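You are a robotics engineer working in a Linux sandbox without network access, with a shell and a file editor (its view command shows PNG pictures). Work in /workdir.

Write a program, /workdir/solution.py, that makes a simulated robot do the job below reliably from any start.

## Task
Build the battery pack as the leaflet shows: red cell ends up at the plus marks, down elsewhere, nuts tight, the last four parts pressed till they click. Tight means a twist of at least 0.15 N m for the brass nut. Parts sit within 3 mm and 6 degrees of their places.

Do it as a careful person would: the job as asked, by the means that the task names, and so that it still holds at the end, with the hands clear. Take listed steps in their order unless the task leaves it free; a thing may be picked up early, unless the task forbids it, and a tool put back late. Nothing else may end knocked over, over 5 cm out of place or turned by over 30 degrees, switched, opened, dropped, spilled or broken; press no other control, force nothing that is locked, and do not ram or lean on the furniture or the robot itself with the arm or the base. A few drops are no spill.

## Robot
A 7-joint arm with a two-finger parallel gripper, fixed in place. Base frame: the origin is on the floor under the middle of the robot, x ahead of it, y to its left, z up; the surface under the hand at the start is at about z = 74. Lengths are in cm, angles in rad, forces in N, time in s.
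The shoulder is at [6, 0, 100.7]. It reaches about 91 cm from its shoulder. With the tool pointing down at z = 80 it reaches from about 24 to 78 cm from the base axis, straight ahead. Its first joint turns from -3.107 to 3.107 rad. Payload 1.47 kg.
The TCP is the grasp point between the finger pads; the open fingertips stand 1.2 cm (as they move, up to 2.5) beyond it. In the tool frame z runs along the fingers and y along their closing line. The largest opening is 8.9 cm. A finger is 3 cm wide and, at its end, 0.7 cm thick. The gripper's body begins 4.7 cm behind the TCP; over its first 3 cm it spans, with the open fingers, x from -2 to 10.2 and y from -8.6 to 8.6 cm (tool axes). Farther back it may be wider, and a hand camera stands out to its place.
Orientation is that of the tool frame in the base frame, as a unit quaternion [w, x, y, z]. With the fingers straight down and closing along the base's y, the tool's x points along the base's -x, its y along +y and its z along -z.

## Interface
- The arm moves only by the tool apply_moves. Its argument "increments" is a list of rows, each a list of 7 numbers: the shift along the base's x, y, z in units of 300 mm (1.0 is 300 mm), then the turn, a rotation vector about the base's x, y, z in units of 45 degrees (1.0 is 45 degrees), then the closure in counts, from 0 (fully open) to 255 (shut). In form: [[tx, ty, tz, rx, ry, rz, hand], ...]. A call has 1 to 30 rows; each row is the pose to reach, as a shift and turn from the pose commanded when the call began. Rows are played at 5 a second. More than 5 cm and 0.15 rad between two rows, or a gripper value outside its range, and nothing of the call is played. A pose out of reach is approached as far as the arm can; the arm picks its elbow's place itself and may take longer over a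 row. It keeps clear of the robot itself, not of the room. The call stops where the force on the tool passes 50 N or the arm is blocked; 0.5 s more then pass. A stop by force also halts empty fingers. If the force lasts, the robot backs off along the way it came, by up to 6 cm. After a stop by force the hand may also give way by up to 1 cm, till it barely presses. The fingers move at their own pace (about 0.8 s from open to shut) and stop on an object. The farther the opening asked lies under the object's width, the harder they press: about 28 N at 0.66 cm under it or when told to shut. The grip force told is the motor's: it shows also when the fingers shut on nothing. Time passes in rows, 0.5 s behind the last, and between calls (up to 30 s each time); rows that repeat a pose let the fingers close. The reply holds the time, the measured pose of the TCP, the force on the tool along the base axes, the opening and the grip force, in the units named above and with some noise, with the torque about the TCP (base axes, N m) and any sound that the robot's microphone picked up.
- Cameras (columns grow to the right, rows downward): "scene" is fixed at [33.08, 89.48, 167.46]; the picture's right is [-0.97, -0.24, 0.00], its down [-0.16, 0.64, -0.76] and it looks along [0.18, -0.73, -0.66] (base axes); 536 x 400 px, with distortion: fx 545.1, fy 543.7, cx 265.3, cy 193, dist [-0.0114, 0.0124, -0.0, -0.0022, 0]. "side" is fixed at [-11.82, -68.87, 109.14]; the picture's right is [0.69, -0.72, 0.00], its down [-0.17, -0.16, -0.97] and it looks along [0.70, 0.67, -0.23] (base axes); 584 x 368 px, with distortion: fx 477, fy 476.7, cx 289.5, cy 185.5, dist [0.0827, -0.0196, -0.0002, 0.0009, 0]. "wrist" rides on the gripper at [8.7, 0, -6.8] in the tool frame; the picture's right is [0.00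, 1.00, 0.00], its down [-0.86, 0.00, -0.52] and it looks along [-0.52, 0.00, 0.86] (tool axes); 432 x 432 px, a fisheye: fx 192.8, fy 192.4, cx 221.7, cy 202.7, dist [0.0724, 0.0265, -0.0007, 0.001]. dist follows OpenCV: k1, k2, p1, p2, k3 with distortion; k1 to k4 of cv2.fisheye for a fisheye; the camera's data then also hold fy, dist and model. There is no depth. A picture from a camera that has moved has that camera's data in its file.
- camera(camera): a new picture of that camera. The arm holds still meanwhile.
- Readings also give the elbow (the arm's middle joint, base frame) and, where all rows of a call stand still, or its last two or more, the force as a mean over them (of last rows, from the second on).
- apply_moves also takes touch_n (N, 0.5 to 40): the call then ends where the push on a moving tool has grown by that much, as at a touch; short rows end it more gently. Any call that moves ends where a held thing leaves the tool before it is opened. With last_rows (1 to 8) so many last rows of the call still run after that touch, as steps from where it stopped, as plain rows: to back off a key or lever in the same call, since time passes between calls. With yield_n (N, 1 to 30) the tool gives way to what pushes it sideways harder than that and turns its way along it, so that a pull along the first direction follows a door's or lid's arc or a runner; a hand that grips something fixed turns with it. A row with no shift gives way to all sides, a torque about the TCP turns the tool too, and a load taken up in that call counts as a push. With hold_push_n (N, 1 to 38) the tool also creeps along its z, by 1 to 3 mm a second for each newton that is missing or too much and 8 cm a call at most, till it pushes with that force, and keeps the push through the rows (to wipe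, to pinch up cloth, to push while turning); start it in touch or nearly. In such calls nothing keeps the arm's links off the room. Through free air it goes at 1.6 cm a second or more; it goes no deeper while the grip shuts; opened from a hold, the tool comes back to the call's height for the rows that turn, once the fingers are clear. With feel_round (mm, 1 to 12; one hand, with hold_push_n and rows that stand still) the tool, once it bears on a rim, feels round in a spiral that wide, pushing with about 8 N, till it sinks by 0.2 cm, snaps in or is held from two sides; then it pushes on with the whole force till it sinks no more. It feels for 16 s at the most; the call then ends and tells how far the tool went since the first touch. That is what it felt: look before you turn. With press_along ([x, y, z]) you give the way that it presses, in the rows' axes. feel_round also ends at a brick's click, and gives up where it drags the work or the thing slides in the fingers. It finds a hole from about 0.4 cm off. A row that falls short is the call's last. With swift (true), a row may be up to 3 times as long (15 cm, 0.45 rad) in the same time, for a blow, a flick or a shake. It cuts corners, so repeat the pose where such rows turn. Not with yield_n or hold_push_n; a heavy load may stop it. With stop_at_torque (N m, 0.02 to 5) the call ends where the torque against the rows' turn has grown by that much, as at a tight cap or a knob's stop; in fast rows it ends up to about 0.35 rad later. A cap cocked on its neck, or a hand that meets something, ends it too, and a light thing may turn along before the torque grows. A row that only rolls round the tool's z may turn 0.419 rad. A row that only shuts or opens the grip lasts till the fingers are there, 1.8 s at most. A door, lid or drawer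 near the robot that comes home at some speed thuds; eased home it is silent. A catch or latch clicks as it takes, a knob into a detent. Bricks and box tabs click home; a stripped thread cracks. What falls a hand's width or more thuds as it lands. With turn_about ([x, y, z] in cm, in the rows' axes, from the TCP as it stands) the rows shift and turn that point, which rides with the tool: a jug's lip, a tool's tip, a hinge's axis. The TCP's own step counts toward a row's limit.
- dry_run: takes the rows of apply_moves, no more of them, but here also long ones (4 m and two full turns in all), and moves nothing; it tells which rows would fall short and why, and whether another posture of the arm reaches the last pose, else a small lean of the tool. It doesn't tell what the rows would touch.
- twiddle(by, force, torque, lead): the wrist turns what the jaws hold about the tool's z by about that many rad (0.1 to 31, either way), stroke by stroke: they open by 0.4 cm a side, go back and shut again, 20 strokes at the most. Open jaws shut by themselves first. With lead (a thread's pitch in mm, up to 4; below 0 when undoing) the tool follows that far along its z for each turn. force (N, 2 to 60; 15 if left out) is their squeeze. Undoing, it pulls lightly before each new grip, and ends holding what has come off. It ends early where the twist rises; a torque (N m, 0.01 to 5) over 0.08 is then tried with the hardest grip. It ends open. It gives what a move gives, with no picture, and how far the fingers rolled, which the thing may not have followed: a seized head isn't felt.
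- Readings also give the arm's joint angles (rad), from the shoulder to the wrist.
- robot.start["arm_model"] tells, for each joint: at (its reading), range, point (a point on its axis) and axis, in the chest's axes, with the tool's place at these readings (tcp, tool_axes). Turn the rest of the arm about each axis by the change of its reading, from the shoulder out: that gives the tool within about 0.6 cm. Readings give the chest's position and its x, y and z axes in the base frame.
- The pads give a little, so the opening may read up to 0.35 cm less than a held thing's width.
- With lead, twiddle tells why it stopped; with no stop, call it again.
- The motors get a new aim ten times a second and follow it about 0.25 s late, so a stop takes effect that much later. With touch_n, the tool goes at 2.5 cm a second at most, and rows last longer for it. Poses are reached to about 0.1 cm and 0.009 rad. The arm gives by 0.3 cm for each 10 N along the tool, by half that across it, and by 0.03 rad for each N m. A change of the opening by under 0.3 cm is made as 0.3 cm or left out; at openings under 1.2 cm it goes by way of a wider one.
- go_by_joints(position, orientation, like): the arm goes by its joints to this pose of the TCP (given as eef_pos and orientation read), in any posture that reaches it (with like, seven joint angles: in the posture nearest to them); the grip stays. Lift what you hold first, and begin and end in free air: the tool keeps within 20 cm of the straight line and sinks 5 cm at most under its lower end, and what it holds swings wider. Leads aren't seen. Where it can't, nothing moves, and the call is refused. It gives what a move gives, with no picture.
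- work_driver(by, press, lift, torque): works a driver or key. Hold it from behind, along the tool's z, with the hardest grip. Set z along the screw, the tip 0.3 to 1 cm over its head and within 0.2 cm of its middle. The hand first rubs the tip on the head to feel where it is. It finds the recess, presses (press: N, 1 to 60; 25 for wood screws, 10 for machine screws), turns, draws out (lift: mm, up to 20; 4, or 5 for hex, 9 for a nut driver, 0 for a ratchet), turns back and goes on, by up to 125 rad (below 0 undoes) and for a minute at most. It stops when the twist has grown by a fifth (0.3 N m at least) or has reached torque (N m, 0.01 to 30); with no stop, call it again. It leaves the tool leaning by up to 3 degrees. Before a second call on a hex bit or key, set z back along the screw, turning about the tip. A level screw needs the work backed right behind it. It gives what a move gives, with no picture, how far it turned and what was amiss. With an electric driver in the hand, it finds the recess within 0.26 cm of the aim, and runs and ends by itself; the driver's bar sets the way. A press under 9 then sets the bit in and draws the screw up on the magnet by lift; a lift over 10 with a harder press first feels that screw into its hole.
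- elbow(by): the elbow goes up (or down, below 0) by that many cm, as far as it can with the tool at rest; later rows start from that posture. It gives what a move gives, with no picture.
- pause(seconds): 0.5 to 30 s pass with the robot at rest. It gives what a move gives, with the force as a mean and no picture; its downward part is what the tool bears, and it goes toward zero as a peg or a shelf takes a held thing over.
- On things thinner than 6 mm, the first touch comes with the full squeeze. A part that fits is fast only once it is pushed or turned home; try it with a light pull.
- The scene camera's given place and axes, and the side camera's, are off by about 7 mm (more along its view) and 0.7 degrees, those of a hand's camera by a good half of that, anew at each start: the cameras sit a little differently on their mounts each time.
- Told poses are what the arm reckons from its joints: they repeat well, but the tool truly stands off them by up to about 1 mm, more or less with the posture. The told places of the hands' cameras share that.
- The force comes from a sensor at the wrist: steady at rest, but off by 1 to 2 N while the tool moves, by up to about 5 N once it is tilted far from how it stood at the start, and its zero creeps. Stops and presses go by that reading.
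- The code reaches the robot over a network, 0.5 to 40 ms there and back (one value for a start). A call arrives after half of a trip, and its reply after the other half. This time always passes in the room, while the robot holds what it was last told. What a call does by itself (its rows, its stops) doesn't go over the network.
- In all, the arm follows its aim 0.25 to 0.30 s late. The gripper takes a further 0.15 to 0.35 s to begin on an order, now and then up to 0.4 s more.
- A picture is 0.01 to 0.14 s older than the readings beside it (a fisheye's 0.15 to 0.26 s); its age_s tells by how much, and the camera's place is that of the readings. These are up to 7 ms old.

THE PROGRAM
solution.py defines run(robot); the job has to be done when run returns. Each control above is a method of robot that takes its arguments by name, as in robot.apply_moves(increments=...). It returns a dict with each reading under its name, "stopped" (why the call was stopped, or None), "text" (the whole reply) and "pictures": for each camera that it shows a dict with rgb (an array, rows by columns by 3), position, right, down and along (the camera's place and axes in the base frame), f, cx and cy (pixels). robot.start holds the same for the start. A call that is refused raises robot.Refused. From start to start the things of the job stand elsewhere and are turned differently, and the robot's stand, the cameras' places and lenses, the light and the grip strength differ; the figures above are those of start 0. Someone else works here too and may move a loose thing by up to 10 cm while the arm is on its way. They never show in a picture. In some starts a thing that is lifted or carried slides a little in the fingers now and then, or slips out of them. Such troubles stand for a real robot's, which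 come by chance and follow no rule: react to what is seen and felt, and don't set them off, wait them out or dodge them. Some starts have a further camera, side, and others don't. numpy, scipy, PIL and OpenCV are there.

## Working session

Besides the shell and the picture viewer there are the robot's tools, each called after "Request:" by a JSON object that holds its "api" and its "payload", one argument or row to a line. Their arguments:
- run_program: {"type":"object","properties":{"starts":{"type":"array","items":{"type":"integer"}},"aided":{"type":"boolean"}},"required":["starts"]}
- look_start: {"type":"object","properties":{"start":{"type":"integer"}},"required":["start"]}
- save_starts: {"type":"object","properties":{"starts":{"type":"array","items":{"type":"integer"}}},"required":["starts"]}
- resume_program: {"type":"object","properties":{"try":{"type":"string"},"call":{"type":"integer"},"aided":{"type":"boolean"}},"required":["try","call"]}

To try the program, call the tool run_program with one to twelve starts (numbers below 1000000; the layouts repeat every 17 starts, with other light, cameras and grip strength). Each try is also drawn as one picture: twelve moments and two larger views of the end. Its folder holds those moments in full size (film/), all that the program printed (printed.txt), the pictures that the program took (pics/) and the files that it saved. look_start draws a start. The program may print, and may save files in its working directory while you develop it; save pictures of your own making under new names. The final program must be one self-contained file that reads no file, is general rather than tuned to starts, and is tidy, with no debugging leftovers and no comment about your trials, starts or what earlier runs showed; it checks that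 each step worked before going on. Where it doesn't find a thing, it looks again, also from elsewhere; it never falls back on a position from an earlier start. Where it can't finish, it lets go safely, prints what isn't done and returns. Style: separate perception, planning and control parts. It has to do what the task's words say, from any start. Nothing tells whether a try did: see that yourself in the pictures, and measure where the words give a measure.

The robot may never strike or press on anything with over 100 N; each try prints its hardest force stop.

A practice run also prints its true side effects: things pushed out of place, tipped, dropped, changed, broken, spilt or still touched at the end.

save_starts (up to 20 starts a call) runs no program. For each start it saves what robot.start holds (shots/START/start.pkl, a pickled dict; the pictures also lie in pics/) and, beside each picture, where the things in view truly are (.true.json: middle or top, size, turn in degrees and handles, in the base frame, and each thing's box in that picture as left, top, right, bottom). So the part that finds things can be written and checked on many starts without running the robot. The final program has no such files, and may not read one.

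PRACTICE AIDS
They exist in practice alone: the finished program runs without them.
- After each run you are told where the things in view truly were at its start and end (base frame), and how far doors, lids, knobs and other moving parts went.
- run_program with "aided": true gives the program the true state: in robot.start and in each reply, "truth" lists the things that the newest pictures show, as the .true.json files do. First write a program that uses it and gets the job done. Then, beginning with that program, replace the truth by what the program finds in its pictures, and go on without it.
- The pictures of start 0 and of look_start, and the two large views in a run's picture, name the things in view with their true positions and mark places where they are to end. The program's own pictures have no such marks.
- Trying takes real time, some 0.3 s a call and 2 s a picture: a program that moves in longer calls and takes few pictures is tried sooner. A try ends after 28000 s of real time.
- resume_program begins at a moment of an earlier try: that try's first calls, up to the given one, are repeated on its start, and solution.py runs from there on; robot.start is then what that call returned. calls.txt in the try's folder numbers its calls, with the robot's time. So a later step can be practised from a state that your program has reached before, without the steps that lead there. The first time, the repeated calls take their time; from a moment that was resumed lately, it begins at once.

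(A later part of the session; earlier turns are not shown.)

```bash
cd /workdir && cat src/20_vision.py src/30_find.py
```

```text
# ======================================================================================================
# Perception: pictures, and fitting shapes to their edges
# ======================================================================================================

BENCH_TINT = vec(1.24, 1.0, 0.72)


def likeness(look, rgb):
    """How much colours look like the named one; it falls across the outline of a thing of that colour."""
    r, g, b = np.moveaxis(np.log(np.maximum(rgb, 0) + 12), -1, 0)
    if look == "red":
        return np.minimum(r - g, 0.9)
    if look == "blue":
        return b - r
    if look == "green":
        return g - 0.7 * r - 0.3 * b
    if look == "yellow":
        return np.minimum(1.5 * g - 0.5 * r - b, 1.0)
    if look == "white":
        return b - 0.75 * r
    if look == "grey":
        return 0.7 * b - r
    return (r + g + b) / (-3 if look == "dark" else 3)


def tints(rgb):
    """Red over green, green over blue and brightness, all as logarithms."""
    r, g, b = np.moveaxis(np.log(np.maximum(rgb, 0) + 6), -1, 0)
    return r - g, g - b, (r + g + b) / 3


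def colour_masks(rgb):
    """Which pixels have the colour of which kind of part."""
    red, yellow, light = tints(rgb)
    return {"red": (red > 0.62) & (yellow < 0.6),
            "blue": (yellow < 0.04) & (red + yellow < -0.04),
            "green": (red < -0.02) & (yellow > 0.12),
            "yellow": (yellow > 0.36 + 0.9 * red) & (red > 0.05) & (red < 0.55),
            "wood": (red > 0.12) & (red < 0.5) & (yellow > 0.22) & (yellow < 0.7),
            "grey": (np.abs(red - 0.04) < 0.13) & (np.abs(yellow - 0.05) < 0.18),
            "white": (np.abs(red - 0.03) < 0.1) & (np.abs(yellow - 0.08) < 0.15) & (light > 4.3)}


def filled(mask):
    contours, _ = cv2.findContours(np.uint8(mask), cv2.RETR_EXTERNAL, cv2.CHAIN_APPROX_SIMPLE)
    return cv2.drawContours(np.zeros(mask.shape, np.uint8), contours, -1, 1, cv2.FILLED)


def look_up(image, pixels):
    """The values of an image at the nearest whole pixels."""
    column, row = np.moveaxis(np.clip(pixels + 0.5, 0, vec(*image.shape[1::-1]) - 1).astype(int), -1, 0)
    return image[row, column]


class Mount:
    """What is known of one camera: its true pose relative to the told one, and its colour balance."""

    def __init__(self):
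        self.offset = np.eye(4)
        self.gain = np.ones(3)


class View:
    """One picture with its camera. A picture of the hand camera also knows the hand's pose and opening."""

    def __init__(self, picture, mount, tool=None, opening=None):
        axes = np.array([picture["right"], picture["down"], picture["along"]], float).T
        self.told = pose(picture["position"], rot(rotvec_of(axes)))
        self.mount, self.tool, self.opening = mount, tool, opening
        self.focal = vec(picture["f"], picture.get("fy", picture["f"]))
        self.centre = vec(picture["cx"], picture["cy"])
        self.dist = np.array(picture.get("dist", np.zeros(5)), float)
        self.fisheye = picture.get("model") == "fisheye"
        self.image = cv2.GaussianBlur(np.asarray(picture["rgb"], np.float32), (0, 0), 0.6)

    @property
    def pose(self):
        return self.told @ self.mount.offset

    @property
    def eye(self):
        return self.pose[:3, 3]

    def project(self, points):
        x, y, z = np.moveaxis(apply(inv(self.pose), points), -1, 0)
        k = self.dist
        if self.fisheye:
            radius = np.hypot(x, y) + 1e-12
            angle = np.arctan2(radius, z)
            scale = angle * np.polyval([*k[3::-1], 1], angle ** 2) / radius
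            u, v = x * scale, y * scale
        else:
            x, y = np.clip([x, y] / np.maximum(z, 1e-3), -1.2, 1.2)
            square = x * x + y * y
            scale = np.polyval([k[4], k[1], k[0], 1], square)
            u = x * scale + 2 * k[2] * x * y + k[3] * (square + 2 * x * x)
            v = y * scale + k[2] * (square + 2 * y * y) + 2 * k[3] * x * y
        return np.stack([u, v], -1) * self.focal + self.centre

    def in_frame(self, pixels, border=4):
        size = vec(*self.image.shape[1::-1])
        inside = ((pixels > border) & (pixels < size - 1 - border)).all(-1)
        if self.fisheye:
            inside &= norm((pixels - self.centre) / self.focal, axis=-1) < 1.15
        return inside

    def colours(self, pixels):
        grid = pixels.astype(np.float32)
        found = cv2.remap(self.image, grid[..., 0], grid[..., 1], cv2.INTER_CUBIC, borderMode=cv2.BORDER_REPLICATE)
        return found * self.mount.gain.astype(np.float32)

    def covered(self, things):
        """Which pixels the (shape, pose) pairs cover."""
        mask = np.zeros(self.image.shape[:2], np.uint8)
        for shape, T in things:
            for solid in shape.solids:
                pixels = np.clip(self.project(apply(T, solid.surface(3))), -1e4, 1e4)
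                cv2.fillConvexPoly(mask, cv2.convexHull(np.int32(pixels + 0.5)), 1)
        return mask

    def clear(self):
        """Which pixels show the room, and not the hand or the rim of the lens."""
        hand = [] if self.tool is None else [(hand_screen(self.opening), self.tool)]
        return self.in_frame(np.indices(self.image.shape[1::-1]).T) & (self.covered(hand) == 0)

    def gaps(self):
        """For each colour, how far each pixel is from a patch of that colour."""
        return {colour: cv2.distanceTransform(1 - filled(mask & self.clear), cv2.DIST_L2, 3)
                for colour, mask in colour_masks(self.image * self.mount.gain).items()}

    def sees(self, points, others=(), with_hand=True):
        """Which points are in the frame and hidden neither by the hand nor by the (shape, pose) pairs."""
        seen = self.in_frame(self.project(points))
        if with_hand and self.tool is not None:
            others = [*others, (hand_screen(self.opening), self.tool)]
        eye = self.eye
        rays = unit(points - eye)
        for shape, T in others:
            if (norm(np.cross(apply(T, shape.middle) - eye, rays), axis=1) < shape.radius).any():
                back = inv(T)
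                seen &= ~shape.hides(apply(back, eye), apply(back, points))
        return seen


@dataclass
class Edges:
    """Outline points of a shape in one view, matched to the picture."""
    points: np.ndarray     # in the base frame
    slopes: np.ndarray     # pixels outward for each cm that a point moves
    misses: np.ndarray     # pixels outward from a point to the edge in the picture
    weights: np.ndarray    # 0 where no edge was found
    owners: np.ndarray     # index of the solid


def match_edges(view, shape, T, reach, others=(), with_hand=True):
    """Search the picture across the shape's outline, up to `reach` pixels to each side."""
    eye = apply(inv(T), view.eye)
    rows, owners = shape.outline(eye, 2.5 * norm(eye - shape.middle) / view.focal[0])
    points = apply(T, rows[:, :3])
    seen = view.sees(points, others, with_hand)
    points, rows, owners = points[seen], rows[seen], owners[seen]
    if not len(points):
        return Edges(points, points, np.zeros(0), np.zeros(0), owners)
    pixels = view.project(points)
    jacobian = np.stack([view.project(points + 0.01 * axis) - pixels for axis in (X, Y, Z)], -1) / 0.01
    along, out = (np.einsum("nij,nj->ni", jacobian, rows[:, k:k + 3] @ T[:3, :3].T) for k in (3, 6))
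    normals = unit(np.c_[-along[:, 1], along[:, 0]])
    normals *= np.where((normals * out).sum(1) < 0, -1, 1)[:, None]

    offsets = np.arange(-np.ceil(reach) - 2, np.ceil(reach) + 2.1, 0.5)
    strips = view.colours(pixels[:, None] + offsets[:, None] * normals[:, None])
    like = np.zeros(strips.shape[:2])
    for i in np.unique(owners):
        like[owners == i] = likeness(shape.solids[i].look, strips[owners == i])
    change = norm(strips[:, 2:] - strips[:, :-2], axis=-1)
    before, here, after = change[:, 2:-4], change[:, 3:-3], change[:, 4:-2]
    drop = like[:, :-8] - like[:, 8:]
    strength = np.clip(drop / 0.25, 0, 1) * here / (here + 3) * ((here >= before) & (here > after))
    best = np.argmax(strength * np.exp(-0.7 * (offsets[4:-4] / reach) ** 2), axis=1)
    pick = np.arange(len(best)), best
    fine = 0.25 * (after[pick] - before[pick]) / np.maximum(2 * here[pick] - before[pick] - after[pick], 1e-6)
    weights = np.where(strength[pick] > 0.15, strength[pick], 0)
    misses = np.where(weights > 0, offsets[4:-4][best] + fine, 0)
    return Edges(points, np.einsum("ni,nij->nj", normals, jacobian), misses, weights, owners)


def robust(edges, reach):
    return edges.weights / (1 + (edges.misses / (0.35 * reach)) ** 2) ** 2


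def levers(edges, origin):
    """Pixels outward for each cm of shift and each rad of turn about the origin."""
    return np.c_[edges.slopes, np.cross(edges.points - origin, edges.slopes)]


@dataclass
class Fit:
    pose: np.ndarray
    score: float           # share of the visible outline that lies on an edge of the right colour
    count: int             # number of visible outline points


def fit_shape(views, shape, guess, slack, reaches=(8, 7, 6, 5, 4, 3, 3, 2), others=(), axes=np.eye(3)):
    """Move a shape from the guessed pose till its outline lies on the edges in all views.

    `slack` is how far the guess may be off along and about each of the `axes`.
    """
    frame = np.kron(np.eye(2), axes)
    stiffness = frame @ np.diag(4 / np.maximum(slack, 1e-5) ** 2) @ frame.T
    T = guess
    for reach in reaches:
        normal, pull = stiffness.copy(), stiffness @ difference(guess, T)
        for view in views:
            edges = match_edges(view, shape, T, reach, others)
            rows, weights = levers(edges, T[:3, 3]), robust(edges, reach) * min(1, (3 / reach) ** 2)
            normal += rows.T * weights @ rows
            pull += rows.T @ (weights * edges.misses)
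        step = np.linalg.solve(normal, pull)
        T = moved(T, step[:3], step[3:])
    return rate_shape(views, shape, T, others)


def rate_shape(views, shape, T, others=()):
    matches = [match_edges(view, shape, T, 2, others) for view in views]
    hits = np.concatenate([(e.weights > 0) * np.exp(-(e.misses / 1.3) ** 4) for e in matches])
    return Fit(T, float(hits.sum() / (len(hits) + 2)), len(hits))


def calibrate(views, holder):
    """Find how the hand camera sits on its mount, from the fingers and the holder; returns the holder's pose."""
    mount = views[0].mount
    stiffness = np.diag(1 / vec(2, 2, 2, 0.001, 0.001, 0.2, 0.5, 0.5, 0.5, 0.02, 0.02, 0.02) ** 2)
    guess = holder
    mount.offset = np.eye(4)
    for reach in np.repeat((12, 10, 9, 8, 6, 5, 4, 3, 2), 3):
        normal = stiffness.copy()
        pull = stiffness @ np.r_[difference(guess, holder), difference(np.eye(4), mount.offset)]
        for view in views:
            to_camera = np.kron(np.eye(2), view.pose[:3, :3])
            for shape, T, share in ((HOLDER, holder, 1.0), (finger_pads(view.opening), view.tool, 0.3)):
                edges = match_edges(view, shape, T, reach, with_hand=shape is HOLDER)
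                rows = np.c_[levers(edges, T[:3, 3]) * (shape is HOLDER), -levers(edges, view.eye) @ to_camera]
                weights = share * robust(edges, reach)
                normal += rows.T * weights @ rows
                pull += rows.T @ (weights * edges.misses)
        step = np.linalg.solve(normal, pull)
        holder = moved(holder, step[:3], step[3:6])
        mount.offset = mount.offset @ pose(step[6:9], rot(step[9:]))
    return holder


# ======================================================================================================
# Perception: finding things on the bench
# ======================================================================================================

NOMINAL_BENCH = 74.0


def balance_colours(view):
    """Set the camera's gains so that the bench, which fills most of the picture's middle, has its usual tint."""
    rows, columns = view.image.shape[:2]
    middle = view.image[rows // 5:rows * 3 // 5, columns // 4:columns * 3 // 4].reshape(-1, 3) + 1
    warmth = middle[:, 0] / middle[:, 2]
    bench = middle[np.abs(warmth / np.percentile(warmth, 60) - 1) < 0.1]
    view.mount.gain = BENCH_TINT / np.median(bench / bench[:, 1:2], axis=0)


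class Raster:
    """A level grid of points over a rectangle in the xy plane of a frame."""

    def __init__(self, frame, x, y, step):
        self.frame, self.corner, self.step = frame, vec(x[0], y[0]), step
        columns, rows = np.meshgrid(np.arange(*x, step), np.arange(*y, step))
        self.points = apply(frame, np.stack([columns, rows, 0 * rows], -1))

    def place(self, cell, yaw=0.0, height=0.0):
        """The pose at a (column, row) of the grid."""
        return self.frame @ pose((*(self.corner + self.step * vec(*cell)), height), rot(Z * yaw))

    def cells(self, points):
        """The (column, row) under each point."""
        return (apply(inv(self.frame), points)[..., :2] - self.corner) / self.step

    def heap(self, heights, points):
        """Raise a map of heights over the grid to the points."""
        column, row = np.clip(self.cells(points) + 0.5, 0, vec(*heights.shape[::-1]) - 1).astype(int).T
        np.maximum.at(heights, (row, column), points[:, 2] - self.frame[2, 3])

    def picture(self, view, height):
        """The view's colours at the grid's points, lifted by `height`, and where they are in the frame."""
        pixels = view.project(self.points + Z * height)
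        return view.colours(pixels), view.in_frame(pixels)


def spot_holder(view, near=(0, 0), within=95):
    """The pose of the best dark rectangle in a wooden frame, or None if the view shows no such thing."""
    raster = Raster(pose((*near, NOMINAL_BENCH)), (-within, within), (-within, within), 0.4)
    rgb, valid = raster.picture(view, 2.7)
    red, yellow, light = tints(rgb)
    wood = valid & (red > 0.12) & (red < 0.6) & (yellow > 0.2)
    if not wood.any():
        return None
    dark = valid & (red + yellow < 0.35) & (light < np.median(light[wood]) - 0.25)
    across, down = np.meshgrid(*[np.arange(-28, 29) * raster.step] * 2)
    best, found = 0.5, None
    for yaw in np.arange(0, np.pi, np.pi / 60):
        x = np.abs(across * np.cos(yaw) + down * np.sin(yaw))
        y = np.abs(down * np.cos(yaw) - across * np.sin(yaw))
        beyond = np.maximum(x - 8.3, y - 2.95)
        inner, ring = beyond < 0, (beyond > 0.3) & (beyond < 1.8)
        score = cv2.filter2D(np.float32(dark), -1, inner / inner.sum()) * \
            cv2.filter2D(np.float32(wood), -1, ring / ring.sum())
        _, peak, _, cell = cv2.minMaxLoc(score)
        if peak > best:
            best, found = peak, raster.place(cell, yaw)
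    if found is not None and found[:2, 1] @ found[:2, 3] < 0:
        found = found @ turn(Z, np.pi)
    return found


def disc(radius):
    span = np.arange(-int(radius), int(radius) + 1)
    return np.uint8(np.hypot(*np.meshgrid(span, span)) <= radius)


def colour_votes(views, raster, colour, height):
    """For each point of the raster, lifted by `height`, the share of the views that show the colour there."""
    shown, seen = 0, 0
    for view in views:
        pixels = view.project(raster.points + Z * height)
        weight = look_up(view.clear, pixels) * (30 / norm(raster.points - view.eye, axis=-1)) ** 2
        shown, seen = shown + weight * (look_up(view.gaps[colour], pixels) == 0), seen + weight
    return np.float32(shown / (seen + 0.3))


def peaks(votes, spacing, least, count):
    """Up to `count` cells with the highest votes, `spacing` cells apart."""
    found = []
    for _ in range(count):
        _, peak, _, cell = cv2.minMaxLoc(votes)
        if peak < least:
            break
        found.append(cell)
        cv2.circle(votes, cell, int(spacing), 0, cv2.FILLED)
    return found


def nearest_views(views, point, count=6):
    showing = [view for view in views if look_up(view.clear, view.project(point))]
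    return sorted(showing, key=lambda view: norm(view.eye - point))[:count]


def stands_tall(kind, rotation):
    """Whether this is a standing cell, whose foot a rack may hide."""
    return kind.name == "cell" and abs(rotation[2, 2]) > 0.9


def lay_in_patches(views, kind, rest, spot):
    """A pose near a spot of the bench in which the part lies within patches of its colours in all views, or None."""
    random = np.random.default_rng(0)
    middle = middle_of(kind.body)
    points = random.permutation(kind.body - middle) @ rest.T
    foot = points[:, 2].min()
    shown = points[points[:, 2] > foot + (1.9 if stands_tall(kind, rest) else -1)][:50]
    spread = vec(*[0.25 * kind.shape.radius] * 2, 0.6, kind.wobble, kind.wobble, 0.4)
    first = np.r_[spot - Z * foot, 0, 0, 0]
    guesses = first + np.outer(np.arange(12) * np.pi / 6, np.eye(6)[5])
    for scale in np.geomspace(1, 0.07, 12):
        guesses = np.vstack([guesses, guesses.repeat(12, 0) + scale * spread * random.normal(size=(144, 6))])
        poses = pose(guesses[:, :3], rot(guesses[:, 3:] * (1, 1, 0)) @ about(Z, guesses[:, 5]))
        cloud = apply(poses, shown)
        misses = []
        for view in views:
            pixels = view.project(cloud)
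            gap = np.min([look_up(view.gaps[colour], pixels) for colour in kind.colours], axis=0)
            gap = np.minimum(gap * norm(view.eye - spot) / view.focal[0], 1.0)
            misses.append(np.where(look_up(view.clear, pixels), gap, 0.03).mean(1))
        misses = np.sort(misses, axis=0)[:max(2, len(views) - 1)].mean(0)
        height = apply(poses, points)[..., 2].min(1) - spot[2]
        oddness = np.maximum(-0.2 * height, 0.001 / kind.wobble * height) + 0.01 * norm(guesses[:, 3:5], axis=1)
        order = np.argsort(misses + oddness)
        guesses = guesses[order[:12]]
    return poses[order[0]] @ pose(rotation=rest) @ pose(-middle) if misses[order[0]] < 0.3 else None


@dataclass(eq=False)
class Part:
    kind: Kind
    pose: np.ndarray
    score: float = 1.0
    evidence: int = 0       # how many points of its outline could be seen
    seated: bool = False

    @property
    def middle(self):
        return apply(self.pose, self.kind.shape.middle)

    @property
    def points(self):
        return apply(self.pose, self.kind.shape.points)

    def distance(self, other):
        """The gap to another part; below 0 where they would overlap."""
        return min(a.kind.shape.distance(apply(inv(a.pose), np.vstack([b.points, b.points.mean(0)]))).min()
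                   for a, b in ((self, other), (other, self)))


def colour_share(views, kind, T, others):
    """The share of the part's visible surface that has the right colour, as a mean over its colours."""
    shares = []
    for colour, points in kind.paint.items():
        points = apply(T, points)
        right = np.concatenate([look_up(view.gaps[colour], view.project(points))[
            view.sees(points, [*others, (kind.shape, T)])] < 2.5 for view in views])
        shares.append((right.sum() + 1) / (len(right) + 2))
    return np.mean(shares)


def fit_part(views, kind, guess, bench, others=()):
    """The part whose outline fits the views best near the guessed pose, rated by outline and colour.

    If it fits nearly as well level on the bench, it is taken to be so.
    """
    middle = apply(guess, kind.shape.middle)
    views = nearest_views(views, middle) or views[-1:]
    if stands_tall(kind, guess):
        others = [*others, (RACK_HOLE, pose((*middle[:2], bench)))]
    fit = fit_shape(views, kind.shape, guess, [0.8] * 3 + [kind.wobble] * 2 + [0.3], others=others)
    up = max(np.vstack([fit.pose[:3, :3].T, -fit.pose[:3, :3].T]), key=lambda axis: axis[2])
    middle = apply(fit.pose, kind.shape.middle)
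    level = pose(middle, rot(swing(up, Z))) @ pose(-middle) @ fit.pose
    level = moved(level, Z * (bench - apply(level, kind.shape.points)[:, 2].min()))
    if fit.score > 0.3 and norm(apply(level - fit.pose, kind.shape.points), axis=1).max() < 0.9:
        flat = fit_shape(views, kind.shape, level, [0.8, 0.8, 0.003, 0, 0, 0.3], (3, 3, 2), others)
        fit = flat if flat.score > fit.score - 0.06 else fit
    return Part(kind, fit.pose, fit.score * min(1, 0.2 + colour_share(views, kind, fit.pose, others)), fit.count)


def fit_either_way(views, kind, guess, bench, others):
    """Fit a part, and then settle which way round it is."""
    first = fit_part(views, kind, guess, bench, others)
    middle = middle_of(kind.body)
    ways = [first.pose @ pose(middle, rot(np.pi * axis)) @ pose(-middle) for axis in (0 * X, *kind.flips)]
    again = [fit_part(views, kind, T, bench, others) for T in ways if first.score > 0.08]
    return max([first, *again], key=lambda part: part.score)


def glance(view, part, others):
    """Where on its support a single view shows a part to be."""
    return fit_shape([view], part.kind.shape, part.pose, [0.5, 0.5, 0, 0, 0, 0.1], others=others)


def fit_in_hand(view, kind, held):
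    """The fit, in the tool's frame, of a part that can slide and swivel between the pads."""
    fit = fit_shape([view], kind.shape, view.tool @ held, [0.2, 0.02, 0.5, 0.01, 0.1, 0.01], (14, 12, 10, 8, 6, 4, 3, 3, 2),
                    axes=view.tool[:3, :3])
    return Fit(inv(view.tool) @ fit.pose, fit.score, fit.count)


def search(views, kind, raster, allowed, others=()):
    """Parts of a kind that the views may show on the allowed cells of the raster, the likeliest first."""
    size = min(kind.shape.radius, 1.3 if kind.name == "cell" else 6) / raster.step
    found = []
    for rest in kind.rests:
        tall = np.ptp(kind.shape.points @ rest[2])
        votes = np.minimum(*[colour_votes(views, raster, kind.colours[0], 0.5 + k * tall) for k in (0.4, 0.6)])
        votes = cv2.GaussianBlur(votes, (0, 0), size / 4) - 0.8 * cv2.GaussianBlur(votes, (0, 0), 1.2 * size)
        for cell in peaks(votes * allowed, 1.5 * size, 0.06, 2 * kind.count + 2):
            spot = raster.place(cell)[:3, 3]
            near = nearest_views(views, spot + Z * tall / 2)
            guess = lay_in_patches(near, kind, rest, spot) if len(near) > 1 else None
            if guess is not None:
                found.append(fit_either_way(near, kind, guess, spot[2], others))
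    return sorted(found, key=lambda part: -part.score)


def leaflet_heights(views, raster):
    """The heights of the leaflets over the raster; they are big white sheets that lean back from their front edge."""
    white = np.uint8(sum(colour_votes(views, raster, colour, 0) for colour in ("white", "green")) > 0.5)
    white = cv2.morphologyEx(white, cv2.MORPH_CLOSE, disc(1 / raster.step))
    white = cv2.morphologyEx(filled(white), cv2.MORPH_OPEN, np.ones([int(6 / raster.step) * 2 + 1] * 2))
    heights = np.zeros(white.shape, np.float32)
    for contour in cv2.findContours(white, cv2.RETR_EXTERNAL, cv2.CHAIN_APPROX_SIMPLE)[0]:
        sheet = cv2.dilate(cv2.drawContours(0 * white, [contour], 0, 1, cv2.FILLED), disc(1.2 / raster.step))
        corners = np.array([raster.place(c)[:3, 3] for c in cv2.approxPolyDP(contour, 1 / raster.step, True)[:, 0]])
        sides = np.roll(corners, -1, 0) - corners
        inward = np.cross(sides, Z) * np.sign(np.cross(sides, corners)[:, 2].sum())
        front = np.argmax((inward * unit(corners * (1, 1, 0))).sum(1))
        behind = (raster.points - corners[front]) @ unit(inward[front])
        heights = np.maximum(heights, sheet * np.clip(1.75 * (behind + 0.8), 0, 27))
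    return np.float32(heights)


def relief(views, raster, known):
    """The heights of low things that are not among the known (shape, pose) pairs.

    The pictures of an edge fall on each other only when they are laid into the plane at that edge's height.
    """
    levels = np.arange(0, 2.9, 0.4)
    slopes, weights = np.zeros((len(levels), 2, *raster.points.shape[:2])), 0.5
    for view in views:
        usable = view.clear & (cv2.dilate(view.covered(known), disc(4)) == 0)
        nearness = (30 / norm(raster.points - view.eye, axis=-1).clip(30)) ** 2
        pixels = [view.project(raster.points + Z * level) for level in levels]
        light = [np.log(view.colours(p)[..., 1].clip(0) + 12) for p in pixels]
        light = [cv2.GaussianBlur(a, (0, 0), 0.6) - cv2.GaussianBlur(a, (0, 0), 2.5) for a in light]
        slope = np.stack(np.gradient(light, axis=(1, 2)), 1)
        slope *= nearness / (norm(slope, axis=1, keepdims=True) + 0.03)
        slopes += slope * look_up(usable, np.array(pixels))[:, None]
        weights += nearness * look_up(view.clear, np.array(pixels))
    agreement = np.array([cv2.GaussianBlur(a ** 2, (0, 0), 1.0) for a in norm(slopes, axis=1) / weights])
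    best = agreement.max(0)
    edge = (best > 0.05) & (best > 0.55 * cv2.dilate(best, disc(0.8 / raster.step)))
    wide = np.array([cv2.GaussianBlur(a ** 2, (0, 0), 2.0) for a in agreement])
    return np.float32(edge * levels[wide.argmax(0)])
```

```bash
cd /workdir && cat src/35_scene.py src/40_plan.py src/45_grasp.py dev/tail.py dev/mk.sh
```

```text
class Scene:
    """What is known of the bench: the holder, the loose and the seated parts, and what else is in the way."""

    CONVINCING = 0.42

    def __init__(self, holder):
        self.holder, self.bench = holder, holder[2, 3]
        self.raster = Raster(holder, (-58, 58), (-44, 46), 0.2)
        self.parts = []
        self.leaflet, self.clutter, self.bumps, self.bare = np.zeros((4, *self.raster.points.shape[:2]), np.float32)

    def loose(self, kind=None):
        return [part for part in self.parts if not part.seated and kind in (None, part.kind)]

    def things(self, without=None):
        return [(HOLDER, self.holder)] + [(p.kind.shape, p.pose) for p in self.parts if p is not without]

    def goal(self, seat):
        bases = {part.kind.name: part.pose for part in self.parts if part.seated}
        base = self.holder if seat.base == "holder" else bases[seat.base]
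        return pose(base[:3, 3], about(Z, heading(base[:3, 0]))) @ seat.pose

    def heights(self, without=None):
        heights = self.leaflet.copy()
        for shape, T in self.things(without):
            self.raster.heap(heights, apply(T, shape.fine_points))
        return heights

    def covers(self, part):
        """The loose parts that lie over a part."""
        def lies_over(other):
            offsets = other.points[:, None] - part.points
            rises = offsets[norm(offsets[..., :2], axis=-1) < 0.4][:, 2]
            return len(rises) > 3 and rises.mean() > 0.3
        return [other for other in self.loose() if other is not part and lies_over(other)]

    def survey(self, views):
        """Take stock of the whole bench."""
        coarse = Raster(self.raster.frame, (-58, 58), (-44, 46), 0.3)
        cells = coarse.cells(self.raster.points)
        self.leaflet = look_up(leaflet_heights(views, coarse), cells)
        self.update(views, self.holder[:3, 3], 100, 42)
        self.clutter = look_up(relief(views, coarse, self.things()), cells)
        self.bare = look_up(colour_votes(views, coarse, "wood", 0), cells)

    def update(self, views, centre, near, far):
        """Follow the loose parts `near` the centre, and search as `far` from it for the missing ones."""
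        for part in self.loose():
            if norm(part.points[:, :2] - centre[:2], axis=1).min() < near:
                self.follow(views, part)
        for kind in KINDS.values():
            for part in self.candidates(views, kind, centre, far) if self.lacks(kind) else ():
                if self.lacks(kind) and self.has_room(part):
                    self.parts.append(part)

    def candidates(self, views, kind, centre, far, without=None):
        raster = Raster(pose((*centre[:2], self.bench), self.holder[:3, :3]), (-far, far), (-far, far), 0.4)
        allowed = look_up(self.leaflet, self.raster.cells(raster.points)) < 1.5
        return [p for p in search(views, kind, raster, allowed, self.things(without)) if p.score > self.CONVINCING]

    def reconsider(self, views, part):
        """Try whether a part that was seen from afar lies in some quite other way."""
        known = fit_part(views, part.kind, part.pose, self.bench, self.things(part))
        fresh = [p for p in self.candidates(views, part.kind, part.middle, 2 * part.kind.shape.radius, part)
                 if p.distance(part) < 0]
        part.pose = max([known, *fresh], key=lambda p: p.score).pose

    def follow(self, views, part):
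        """Bring a part's pose up to date, or forget the part if it is not there."""
        if len(nearest_views(views, part.middle)) < 2:
            return
        now = fit_either_way(views, part.kind, part.pose, self.bench, self.things(part))
        if now.score > self.CONVINCING:
            part.pose, part.score = now.pose, now.score
        elif now.evidence > 25:
            self.parts.remove(part)

    def follow_holder(self, views):
        """The holder has a little play in its jig."""
        fit = fit_shape(views, HOLDER_TOP, self.holder, [0.1, 0.1, 0, 0, 0, 0.01], (3, 2, 2), self.things()[1:])
        if fit.score > 0.5:
            self.holder = fit.pose

    def lacks(self, kind):
        return sum(part.kind is kind for part in self.parts) < kind.count

    def has_room(self, part):
        return all(part.distance(other) > (-0.05 if other.kind is part.kind else -0.3) for other in self.parts)

    def part_in(self, seat):
        """The part that sits in a seat the right way round, pushed home or not, or None."""
        goal, kind = self.goal(seat), seat.kind
        for part in self.parts:
            shift = part.pose[:3, 3] - goal[:3, 3]
            if part.kind is kind and norm(shift[:2]) < 0.4 and -0.9 < shift[2] < seat.release + 0.4:
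                if min(apart(part.pose @ twin, goal)[1] for twin in kind.twins) < 0.25:
                    return part
        return None


# ======================================================================================================
# Planning: where the arm can go
# ======================================================================================================


def downward(yaw):
    """The tool's orientation with the fingers straight down and the camera toward the heading `yaw`."""
    return about(Z, yaw) @ about(X, np.pi)


def way_out(tool):
    """The steepest way up that slides the pads along what is between them."""
    return unit(Z - tool[2, 1] * tool[:3, 1])


def subdivide(poses, step, angle):
    """Poses along the straight lines through the given ones, without the first."""
    dense = []
    for a, b in zip(poses, poses[1:]):
        change, count = difference(b, a), max(1, int(np.ceil((apart(b, a) / (step, angle)).max())))
        dense += [moved(a, *np.split(change * i / count, 2)) for i in range(1, count + 1)]
    return dense


class Reach:
    """The arm's reach, and tool poses as stances: bearing, radius, height, side lean, outward lean, spin.

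    The spin is that of the last joint, reversed. Ways are straight lines between stances, so they never
    cross the joint's end, where the camera would point at the robot.
    """

    def __init__(self, start):
        model = start["arm_model"]
        shoulder, elbow, wrist = np.array(model["point"])[[1, 3, 5]]
        self.shoulder = shoulder @ np.array(start["chest axes"]) + start["chest position"]
        self.length = norm(elbow - shoulder) + norm(wrist - elbow)
        offset = np.array(model["tool_axes"]) @ (wrist - model["tcp"])
        self.wrist_back, self.wrist_aside = -offset[2], norm(offset[:2])

    def bearing(self, points):
        return heading(points - self.shoulder)

    def radius(self, points):
        return norm((points - self.shoulder)[..., :2], axis=-1)

    def stance(self, T):
        position = T[..., :3, 3]
        local = about(Z, -self.bearing(position)) @ T[..., :3, :3]
        lean = swing(-Z, local[..., 2])
        spin = heading((rot(-lean) @ local)[..., 0])
        return np.stack([self.bearing(position), self.radius(position), position[..., 2],
                         lean[..., 0], -lean[..., 1], spin], -1)

    def tool(self, bearing, radius, height, side=0.0, lean=0.0, spin=0.0):
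        foot = pose(self.shoulder * (1, 1, 0), about(Z, bearing))
        return foot @ pose((radius, 0, height), rot((side, -lean, 0)) @ downward(spin))

    def flange(self, T):
        """The point of the tool's axis that lies level with the wrist."""
        return T[..., :3, 3] - self.wrist_back * T[..., :3, 2]

    def wrist_points(self, T):
        """Points under the wrist, which stands off the tool's axis on the robot's side."""
        flange, axis = self.flange(T), T[..., :3, 2]
        inward = unit((self.shoulder - flange) * (1, 1, 0))
        wrist = flange + self.wrist_aside * unit(np.cross(np.cross(axis, inward), axis))
        ring = np.vstack([about(Z, np.arange(8) * np.pi / 4) @ vec(r, 0, z) for r, z in ((2.2, -5.5), (5, -3.5))])
        return np.concatenate([point[..., None, :] + ring for point in (flange, wrist)], -2)

    def spare(self, T):
        """By how much the arm could stretch farther."""
        out = self.flange(T) - self.shoulder
        along, across = (out * T[..., :3, 2]).sum(-1), norm(np.cross(out, T[..., :3, 2]), axis=-1)
        return self.length - np.hypot(along, across - self.wrist_aside)

    def effort(self, T):
        """How awkward poses are for the arm; infinite for those that it should not try."""
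        _, radius, _, side, lean, spin = np.moveaxis(self.stance(T), -1, 0)
        tilt, wound, spare = np.hypot(side, lean), np.abs(spin) + np.abs(side), self.spare(T)
        cost = 1.5 * tilt ** 2 + side ** 2 + 0.015 * wound ** 3 + 0.2 * np.maximum(3 - spare, 0)
        return np.where((tilt < 1.06) & (wound < 2.6) & (spare > 0.7) & (spare < 44) & (radius > 22), cost, np.inf)

    def way(self, start, last_joint, goal):
        """Poses from the start, where the last joint has the given angle, to the goal."""
        a, b = self.stance(start), self.stance(goal)
        a[5] = wrap(a[5] + last_joint) - last_joint
        count = int(np.ceil(max(abs(b[0] - a[0]) / 0.25, norm(b[3:] - a[3:]) / 0.5, 1)))
        return [self.tool(*stance) for stance in np.linspace(a, b, count + 1)]


class Terrain:
    """The heights of all that the hand has to keep clear of."""

    def __init__(self, scene, reach, without=None):
        self.raster, self.reach, self.bench = scene.raster, reach, scene.bench
        heights = scene.heights(without)
        self.close, self.near, self.wide = (cv2.dilate(heights, disc(r / self.raster.step)) for r in (0.3, 0.8, 1.5))
        self.clutter, self.bumps = (cv2.dilate(h, disc(2)) for h in (scene.clutter, scene.bumps))
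        self.ceiling = max([self.bench + 10] + [part.points[:, 2].max() for part in scene.parts]) + 1.5

    def clearances(self, points, *maps):
        cells = self.raster.cells(points)
        return [points[..., 2] - self.bench - look_up(heights, cells) for heights in maps]

    def finger_cost(self, tools, fingers):
        close, near, clutter, bumps = self.clearances(apply(tools, fingers), self.close, self.near,
                                                      self.clutter, self.bumps)
        cost = 0.6 * np.clip(0.2 - near.min(-1), 0, 0.7) + 2 * (bumps.min(-1) < 0) + \
            0.15 * np.sqrt((clutter[..., :TIP_POINTS] < 0).sum(-1))
        return np.where(close.min(-1) > 0.08, cost, np.inf)

    def body_clearance(self, tools):
        points = np.concatenate([apply(tools, HAND_BODY), self.reach.wrist_points(tools)], -2)
        return self.clearances(points, self.wide)[0].min(-1)

    def lifted(self, tool, load):
        """The pose raised till the hand, and the points that it carries, pass over everything."""
        points = apply(tool, load)
        need = max(self.ceiling - points[:, 2].min(), 1.5 - self.body_clearance(tool),
                   1.5 - self.clearances(points, self.wide)[0].min(), 0)
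        return moved(tool, Z * need)


# ======================================================================================================
# Planning: grips
# ======================================================================================================

TIP_POINTS = 56


@functools.cache
def grips_for(pinch):
    """Tool poses, in the part's frame, that take it by a pinch, and how poor a hold each one gives."""
    box, closing = pinch.box, np.eye(3)[pinch.axis]
    spans = [[0] if k == pinch.axis else (np.arange(36) + 0.5) / 36 - 0.5 for k in range(3)]
    face = np.stack(np.meshgrid(*spans), -1).reshape(-1, 3) * (box.high - box.low)
    grips, covers, costs = [], [], []
    for rotation in about(closing, np.arange(48) * np.pi / 24) @ np.c_[np.cross(Z, closing), closing, -Z]:
        across, _, along = (face @ rotation).T
        offset, depth = (a.reshape(-1, 1) for a in np.meshgrid(np.linspace(-1, 1, 17) * (across.max() + 0.8),
                                                               np.arange(0.25, 3.6, 0.11)))
        tip = along.min() + depth
        under = (np.abs(across - offset) < 1.5) & (along < tip) & (along > tip - 3)
        centre = under @ across / under.sum(1).clip(1)
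        places = np.hstack([offset, 0 * offset, tip - finger_reach(pinch.width)])
        grips.append(pose((box.low + box.high) / 2, rotation) @ pose(places))
        covers.append(under.mean(1))
        costs.append(0.3 * np.abs(centre - offset[:, 0]) + 0.12 * np.abs(centre) + 0.03 * depth[:, 0])
    grips, covers, costs = map(np.concatenate, (grips, covers, costs))
    useful = covers > 0.2 * covers.max()
    costs = pinch.cost + costs[useful] - 0.7 * np.log(covers[useful] / covers.max())
    return (grips[useful, None] @ TWO_WAYS).reshape(-1, 4, 4), costs.repeat(2)


@dataclass
class Plan:
    """How to take a part from where it is to a goal."""
    width: float
    pick: np.ndarray        # the tool's pose as it grips
    goal: np.ndarray        # the part's pose as it is let go
    cost: float


class Planner:
    """Chooses ways, places to look from and grips."""

    def __init__(self, scene, reach):
        self.scene, self.reach = scene, reach

    def route(self, start, last_joint, goal, load):
        """Poses from the start up, over everything, to above the goal."""
        terrain = Terrain(self.scene, self.reach)
        way = self.reach.way(terrain.lifted(start, load), last_joint, terrain.lifted(goal, load))
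        return [terrain.lifted(T, load) for T in [way[0], *subdivide(way, 3.9, 0.125)]]

    def outlooks(self, point, spins):
        """Poses from which the hand camera sees a point from all round."""
        height = max(Terrain(self.scene, self.reach).ceiling + 2.6, point[2] + 7)
        for lean in np.arange(0, 0.9, 0.08):
            radius = max(27, self.reach.radius(point) - (height - point[2]) * np.tan(lean))
            tools = [self.reach.tool(self.reach.bearing(point), radius, height, 0, lean, spin) for spin in spins]
            if self.reach.spare(tools[0]) > 2:
                return tools
        return []

    def to_seat(self, part, seat):
        """A plan that takes the part straight to its seat, or None. The case sags unless it hangs straight."""
        goals = moved(self.scene.goal(seat), Z * seat.release) @ part.kind.twins
        return self.cheapest(part, goals, np.zeros(len(goals)), 0.3 if part.kind.name == "case" else 1.06)

    def to_bench(self, part, upright=UPRIGHT):
        """A plan that sets the part on a free spot: upright, or else lying so that it is easy to stand up."""
        home = self.scene.holder[:3, :3]
        turns = about(Z, np.arange(16) * np.pi / 8)[:, None] @ home
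        terrain, spots = Terrain(self.scene, self.reach, part), self.free_spots(part)
        for tips in ([0.0], [np.pi / 2, -np.pi / 2])[part.kind.name == "fuse":len(part.kind.rests)]:
            goals, costs = [], []
            for (spot, cost), rotation in itertools.product(spots, np.vstack(turns @ about(X, tips))):
                points = part.kind.shape.points @ (rotation @ upright).T
                cost += 0.15 * norm(rotvec_of(rotation @ home.T))
                if any(tips):
                    slanted = pose(spot + 3 * Z + 0.5 * part.kind.shape.radius * (rotation[:, 2] + Z / 2),
                                   downward(heading(rotation[:, 2])) @ rot(-0.6 * Y))
                    cost += self.reach.effort(slanted) + 5 * (terrain.body_clearance(slanted) < 0.5)
                goals.append(pose(spot - (*middle_of(points)[:2], points[:, 2].min()), rotation @ upright))
                costs.append(cost)
            plan = goals and self.cheapest(part, np.array(goals), np.array(costs), 1.0)
            if plan:
                return plan
        return None

    def free_spots(self, part):
        """A few points of the bench with room for the part around them, and how unhandy each is."""
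        scene, raster = self.scene, self.scene.raster
        own = np.zeros_like(scene.clutter)
        raster.heap(own, apply(part.pose, part.kind.shape.fine_points) + Z)
        bench = (filled(scene.bare > 0.3) > 0) | (cv2.dilate(own, disc(1 / raster.step)) > 0)
        clutter = cv2.blur(np.float32(scene.clutter > 0), (15, 15)) > 0.25
        room = cv2.distanceTransform(np.uint8(bench & ~clutter & (scene.heights(part) == 0)), cv2.DIST_L2, 5)
        room = room * raster.step - part.kind.shape.radius
        handy = np.clip(room, 0, 4) / 8 + 2 - 0.02 * np.abs(self.reach.radius(raster.points) - 50) - \
            0.005 * norm(raster.points - part.middle, axis=-1)
        return [(raster.place(cell)[:3, 3], 2.5 - handy[cell[::-1]])
                for cell in peaks(np.float32(handy * (room > 0)), 10 / raster.step, 0.1, 3)]

    def cheapest(self, part, goals, goal_costs, most_tilt):
        """The best plan that takes the part to one of the goals, where the tool leans by `most_tilt` at most."""
        terrain = Terrain(self.scene, self.reach, part)
        starts = part.pose @ part.kind.twins
        stations = [(starts, np.zeros(len(starts)), 1.06), (goals, goal_costs, most_tilt)]
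        best = None
        for pinch in part.kind.pinches:
            fingers = finger_points(pinch.width)
            for grip, cost, tables in self.promising(pinch, stations, terrain, lambda: best.cost if best else np.inf):
                if part.kind.shape.distance(apply(grip, np.vstack([fingers, HAND_BODY]))).min() < 0.1:
                    continue
                choices = []
                for (poses, _, _), table in zip(stations, tables):
                    tools = poses[np.isfinite(table)] @ grip
                    table[np.isfinite(table)] += np.where(terrain.body_clearance(tools) > 0.7,
                                                          terrain.finger_cost(tools, fingers), np.inf)
                    choices.append(poses[table.argmin()])
                    cost += table.min()
                if cost < (best.cost if best else np.inf):
                    best = Plan(pinch.width, choices[0] @ grip, choices[1], cost)
        return best

    def promising(self, pinch, stations, terrain, bound):
        """Yield the grips that may cost less than `bound()`, with their cost and the arm's effort at each pose."""
        grips, costs = grips_for(pinch)
        least = costs.copy()
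        for poses, extra, most_tilt in stations:
            tilt = np.arccos(np.clip(-(grips[:, :3, 2] @ poses[:, 2, :3].T).min(1), -1, 1))
            least += np.where(tilt < most_tilt, 1.5 * tilt ** 2 + extra.min(), np.inf)
        for batch in np.array_split(np.argsort(least), len(least) // 200):
            batch = batch[least[batch] < bound()]
            if not len(batch):
                return
            tables, rough = [], costs[batch]
            for poses, extra, _ in stations:
                tools = (poses @ grips[batch, None]).reshape(-1, 4, 4)
                aloft = pose(tools[:, :3, 3] * (1, 1, 0) + Z * (terrain.ceiling + 8), tools[:, :3, :3])
                effort = np.where(self.reach.spare(aloft) > 0.5, self.reach.effort(tools), np.inf)
                tables.append(effort.reshape(len(batch), -1) + extra)
                tips = terrain.finger_cost(tools, finger_points(pinch.width)[:TIP_POINTS])
                rough = rough + (tables[-1] + tips.reshape(len(batch), -1)).min(1)
            for i in np.argsort(rough):
                if rough[i] < bound():
                    yield grips[batch[i]], costs[batch[i]], [table[i] for table in tables]


# ---------------- development logging ----------------
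import time as _time, pickle as _pickle, traceback as _tb
np.set_printoptions(precision=2, suppress=True, linewidth=200)
_NM = dict(case='pack case', plate='contact plate', board='circuit board', cap='terminal guard', fuse='blade fuse', cell='battery cell', nut='brass nut')
_S = dict(t=0, n=0, truth=[], ev=[], views=[], t0=_time.time())
_print = print
def _log(*a):
    with open('log.txt', 'a') as f: _print('%4.0f #%d' % (_S['t'], _S['n']), *a, file=f)
def print(*a):
    _log('PRINT', *a); _print(str(a[0])[:130])
def _cmp(kind, T):
    m = apply(T, kind.shape.middle); c = [t for t in _S['truth'] or [] if t['name'] == _NM[kind.name]]
    s = '%s %s t%.0f' % (kind.name, m, np.degrees(angle_between(T[:3, 2], Z)))
    if not c: return s
    t = min(c, key=lambda t: norm(vec(*t['centre']) - m))
    return s + ' err%s dt%.0f' % (m - t['centre'], np.degrees(angle_between(T[:3, 2], Z)) - t['tilt'])
def _wrap(cls, name, after=None, before=None):
    f = getattr(cls, name)
    def g(self, *a, **k):
        if before: before(self, *a, **k)
        r = f(self, *a, **k)
        if after: after(self, r, *a, **k)
        return r
    setattr(cls, name, g)
def _note(self, r, reading):
    _S['t'] = reading['time_s']
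    if reading.get('heard') or (reading.get('stopped') and 'as much as was asked' not in reading['stopped']):
        _log('  EVENT', reading.get('heard'), str(reading.get('stopped'))[:110], self.tool[:3, 3], self.force, self.opening)
_wrap(Arm, 'note', _note)
def _look(self, v):
    _S['n'] += 1; v.n = _S['n']; _S['views'].append((v.n, v.opening))
_wrap(Arm, 'look', _look)
def _state(sc): return [(p.kind.name, p.pose.copy(), p.score, p.seated) for p in sc.parts]
def _dump(tag, sc, views, extra=None):
    _S['ev'].append((tag, [v.n for v in views], sc.holder, _state(sc), extra))
    _pickle.dump(dict(ev=_S['ev'], views=_S['views'], offset=views[0].mount.offset, gain=views[0].mount.gain,
                      maps=[np.float16(m) for m in (sc.leaflet, sc.clutter, sc.bare)], frame=sc.raster.frame), open('state.pkl', 'wb'))
def _pre(self, views, centre, near, far):
    _S['before'] = list(self.parts); _dump('update', self, views, (centre, near, far))
def _upd(self, r, views, centre, near, far):
    _dump('after', self, views)
    for p in _S['before']:
        if p not in self.parts: _log('  LOST', _cmp(p.kind, p.pose))
    if far > 30: return _log('survey', ' '.join('%s%.0f' % (p.kind.name[:4], 100 * p.score) for p in self.parts), 'holder', self.holder[:3, 3], 'real %.0f' % (_time.time() - _S['t0']))
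    for p in self.loose():
        if p not in _S['before'] or norm(p.middle[:2] - centre[:2]) < 1.2: _log('  seen' if p in _S['before'] else '  NEW', _cmp(p.kind, p.pose), 's%.2f' % p.score)
_wrap(Scene, 'update', _upd, _pre)
def _tr(self, part, plan, depth=0):
    g = inv(part.pose) @ plan.pick
    _log('transfer' if depth else 'STAGE', part.kind.name, 'c%.1f w%.1f tilt %.0f/%.0f' % (plan.cost, plan.width, np.degrees(angle_between(plan.pick[:3, 2], -Z)), np.degrees(angle_between((plan.goal @ g)[:3, 2], -Z))), 'to', plan.goal[:3, 3], 'real %.0f' % (_time.time() - _S['t0']))
_wrap(Handler, 'transfer', None, _tr)
_fih = fit_in_hand
def fit_in_hand(view, kind, held, *a):
    f = _fih(view, kind, held, *a); _S['ev'].append(('hand', [view.n], kind.name, held, _S['truth']))
    _log('  hand d%s s%.2f n%d' % (difference(f.pose, held), f.score, f.count), _cmp(kind, view.tool @ f.pose).split('] ', 1)[1], 'w', view.opening)
    return f
def _ins0(self, *a): _S['feels'] = 0
def _feel(self, r, *a): _S['feels'] = _S.get('feels', 0) + 1
_wrap(Arm, 'feel_to', _feel)
_wrap(Handler, 'insert', lambda self, r, tool, depth: _log('  in probes %d' % (_S['feels'] // 2), difference(self.arm.tool, tool)[:3], self.arm.force), _ins0)
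_wrap(Handler, 'screw', lambda self, r, nut, a, t: _log('  screw %.1f %.2f' % (a, t), r))
_wrap(Handler, 'press', lambda self, r, p: _log('  press', r))
_run = run
def run(robot):
    cam = robot.camera
    def camera(**k):
        r = cam(**k); _S['truth'] = r.get('truth'); return r
    class R:
        def __getattr__(self, n): return camera if n == 'camera' else getattr(robot, n)
    try: _run(R())
    except Exception: _log(_tb.format_exc()); raise
    _log('END real %.0f' % (_time.time() - _S['t0']))
#!/bin/sh
# core.py = all of src; solution.py = core + dev logging tail (pass "final" for none)
cd /workdir; cat src/*.py > dev/core.py
if [ "$1" = final ]; then cp dev/core.py solution.py; else cat dev/core.py dev/tail.py > solution.py; fi
```

```bash
cd /workdir && ls runs/023_start12 && wc runs/023_start12/calls.txt && awk '{print}' runs/023_start12/calls.txt | sed -n 95,150p | cut -c1-260
```

```text
calls.txt
film
film.png
log.txt
pics
printed.txt
solution.py
state.pkl
 1914  7656 45715 runs/023_start12/calls.txt
95 153.4 s apply_moves
96 155.5 s apply_moves
97 156.2 s apply_moves
98 157.0 s apply_moves
99 157.7 s apply_moves
100 159.7 s apply_moves
101 160.6 s apply_moves
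102 161.3 s apply_moves
103 162.1 s apply_moves
104 162.8 s apply_moves
105 163.6 s apply_moves
106 166.7 s apply_moves
107 167.9 s apply_moves
108 169.2 s apply_moves
109 171.2 s apply_moves
110 172.2 s pause
111 172.2 s camera
112 176.3 s apply_moves
113 177.3 s pause
114 177.3 s camera
115 182.1 s apply_moves
116 183.1 s pause
117 183.1 s camera
118 185.0 s apply_moves
119 186.0 s pause
120 186.0 s camera
121 190.8 s apply_moves
122 191.8 s pause
123 191.8 s camera
124 196.6 s apply_moves
125 197.6 s pause
126 197.6 s camera
127 205.7 s apply_moves
128 208.2 s apply_moves
129 209.3 s pause
130 209.3 s camera
131 211.8 s apply_moves
132 213.0 s apply_moves
133 214.0 s pause
134 214.0 s camera
135 216.4 s apply_moves
136 219.8 s apply_moves
137 220.8 s pause
138 220.8 s camera
139 222.0 s apply_moves
140 223.3 s apply_moves
141 224.1 s apply_moves
142 224.8 s apply_moves
143 225.6 s apply_moves
144 226.3 s apply_moves
145 227.1 s apply_moves
146 229.3 s apply_moves
147 230.1 s apply_moves
148 230.8 s apply_moves
149 231.6 s apply_moves
150 232.3 s apply_moves
```

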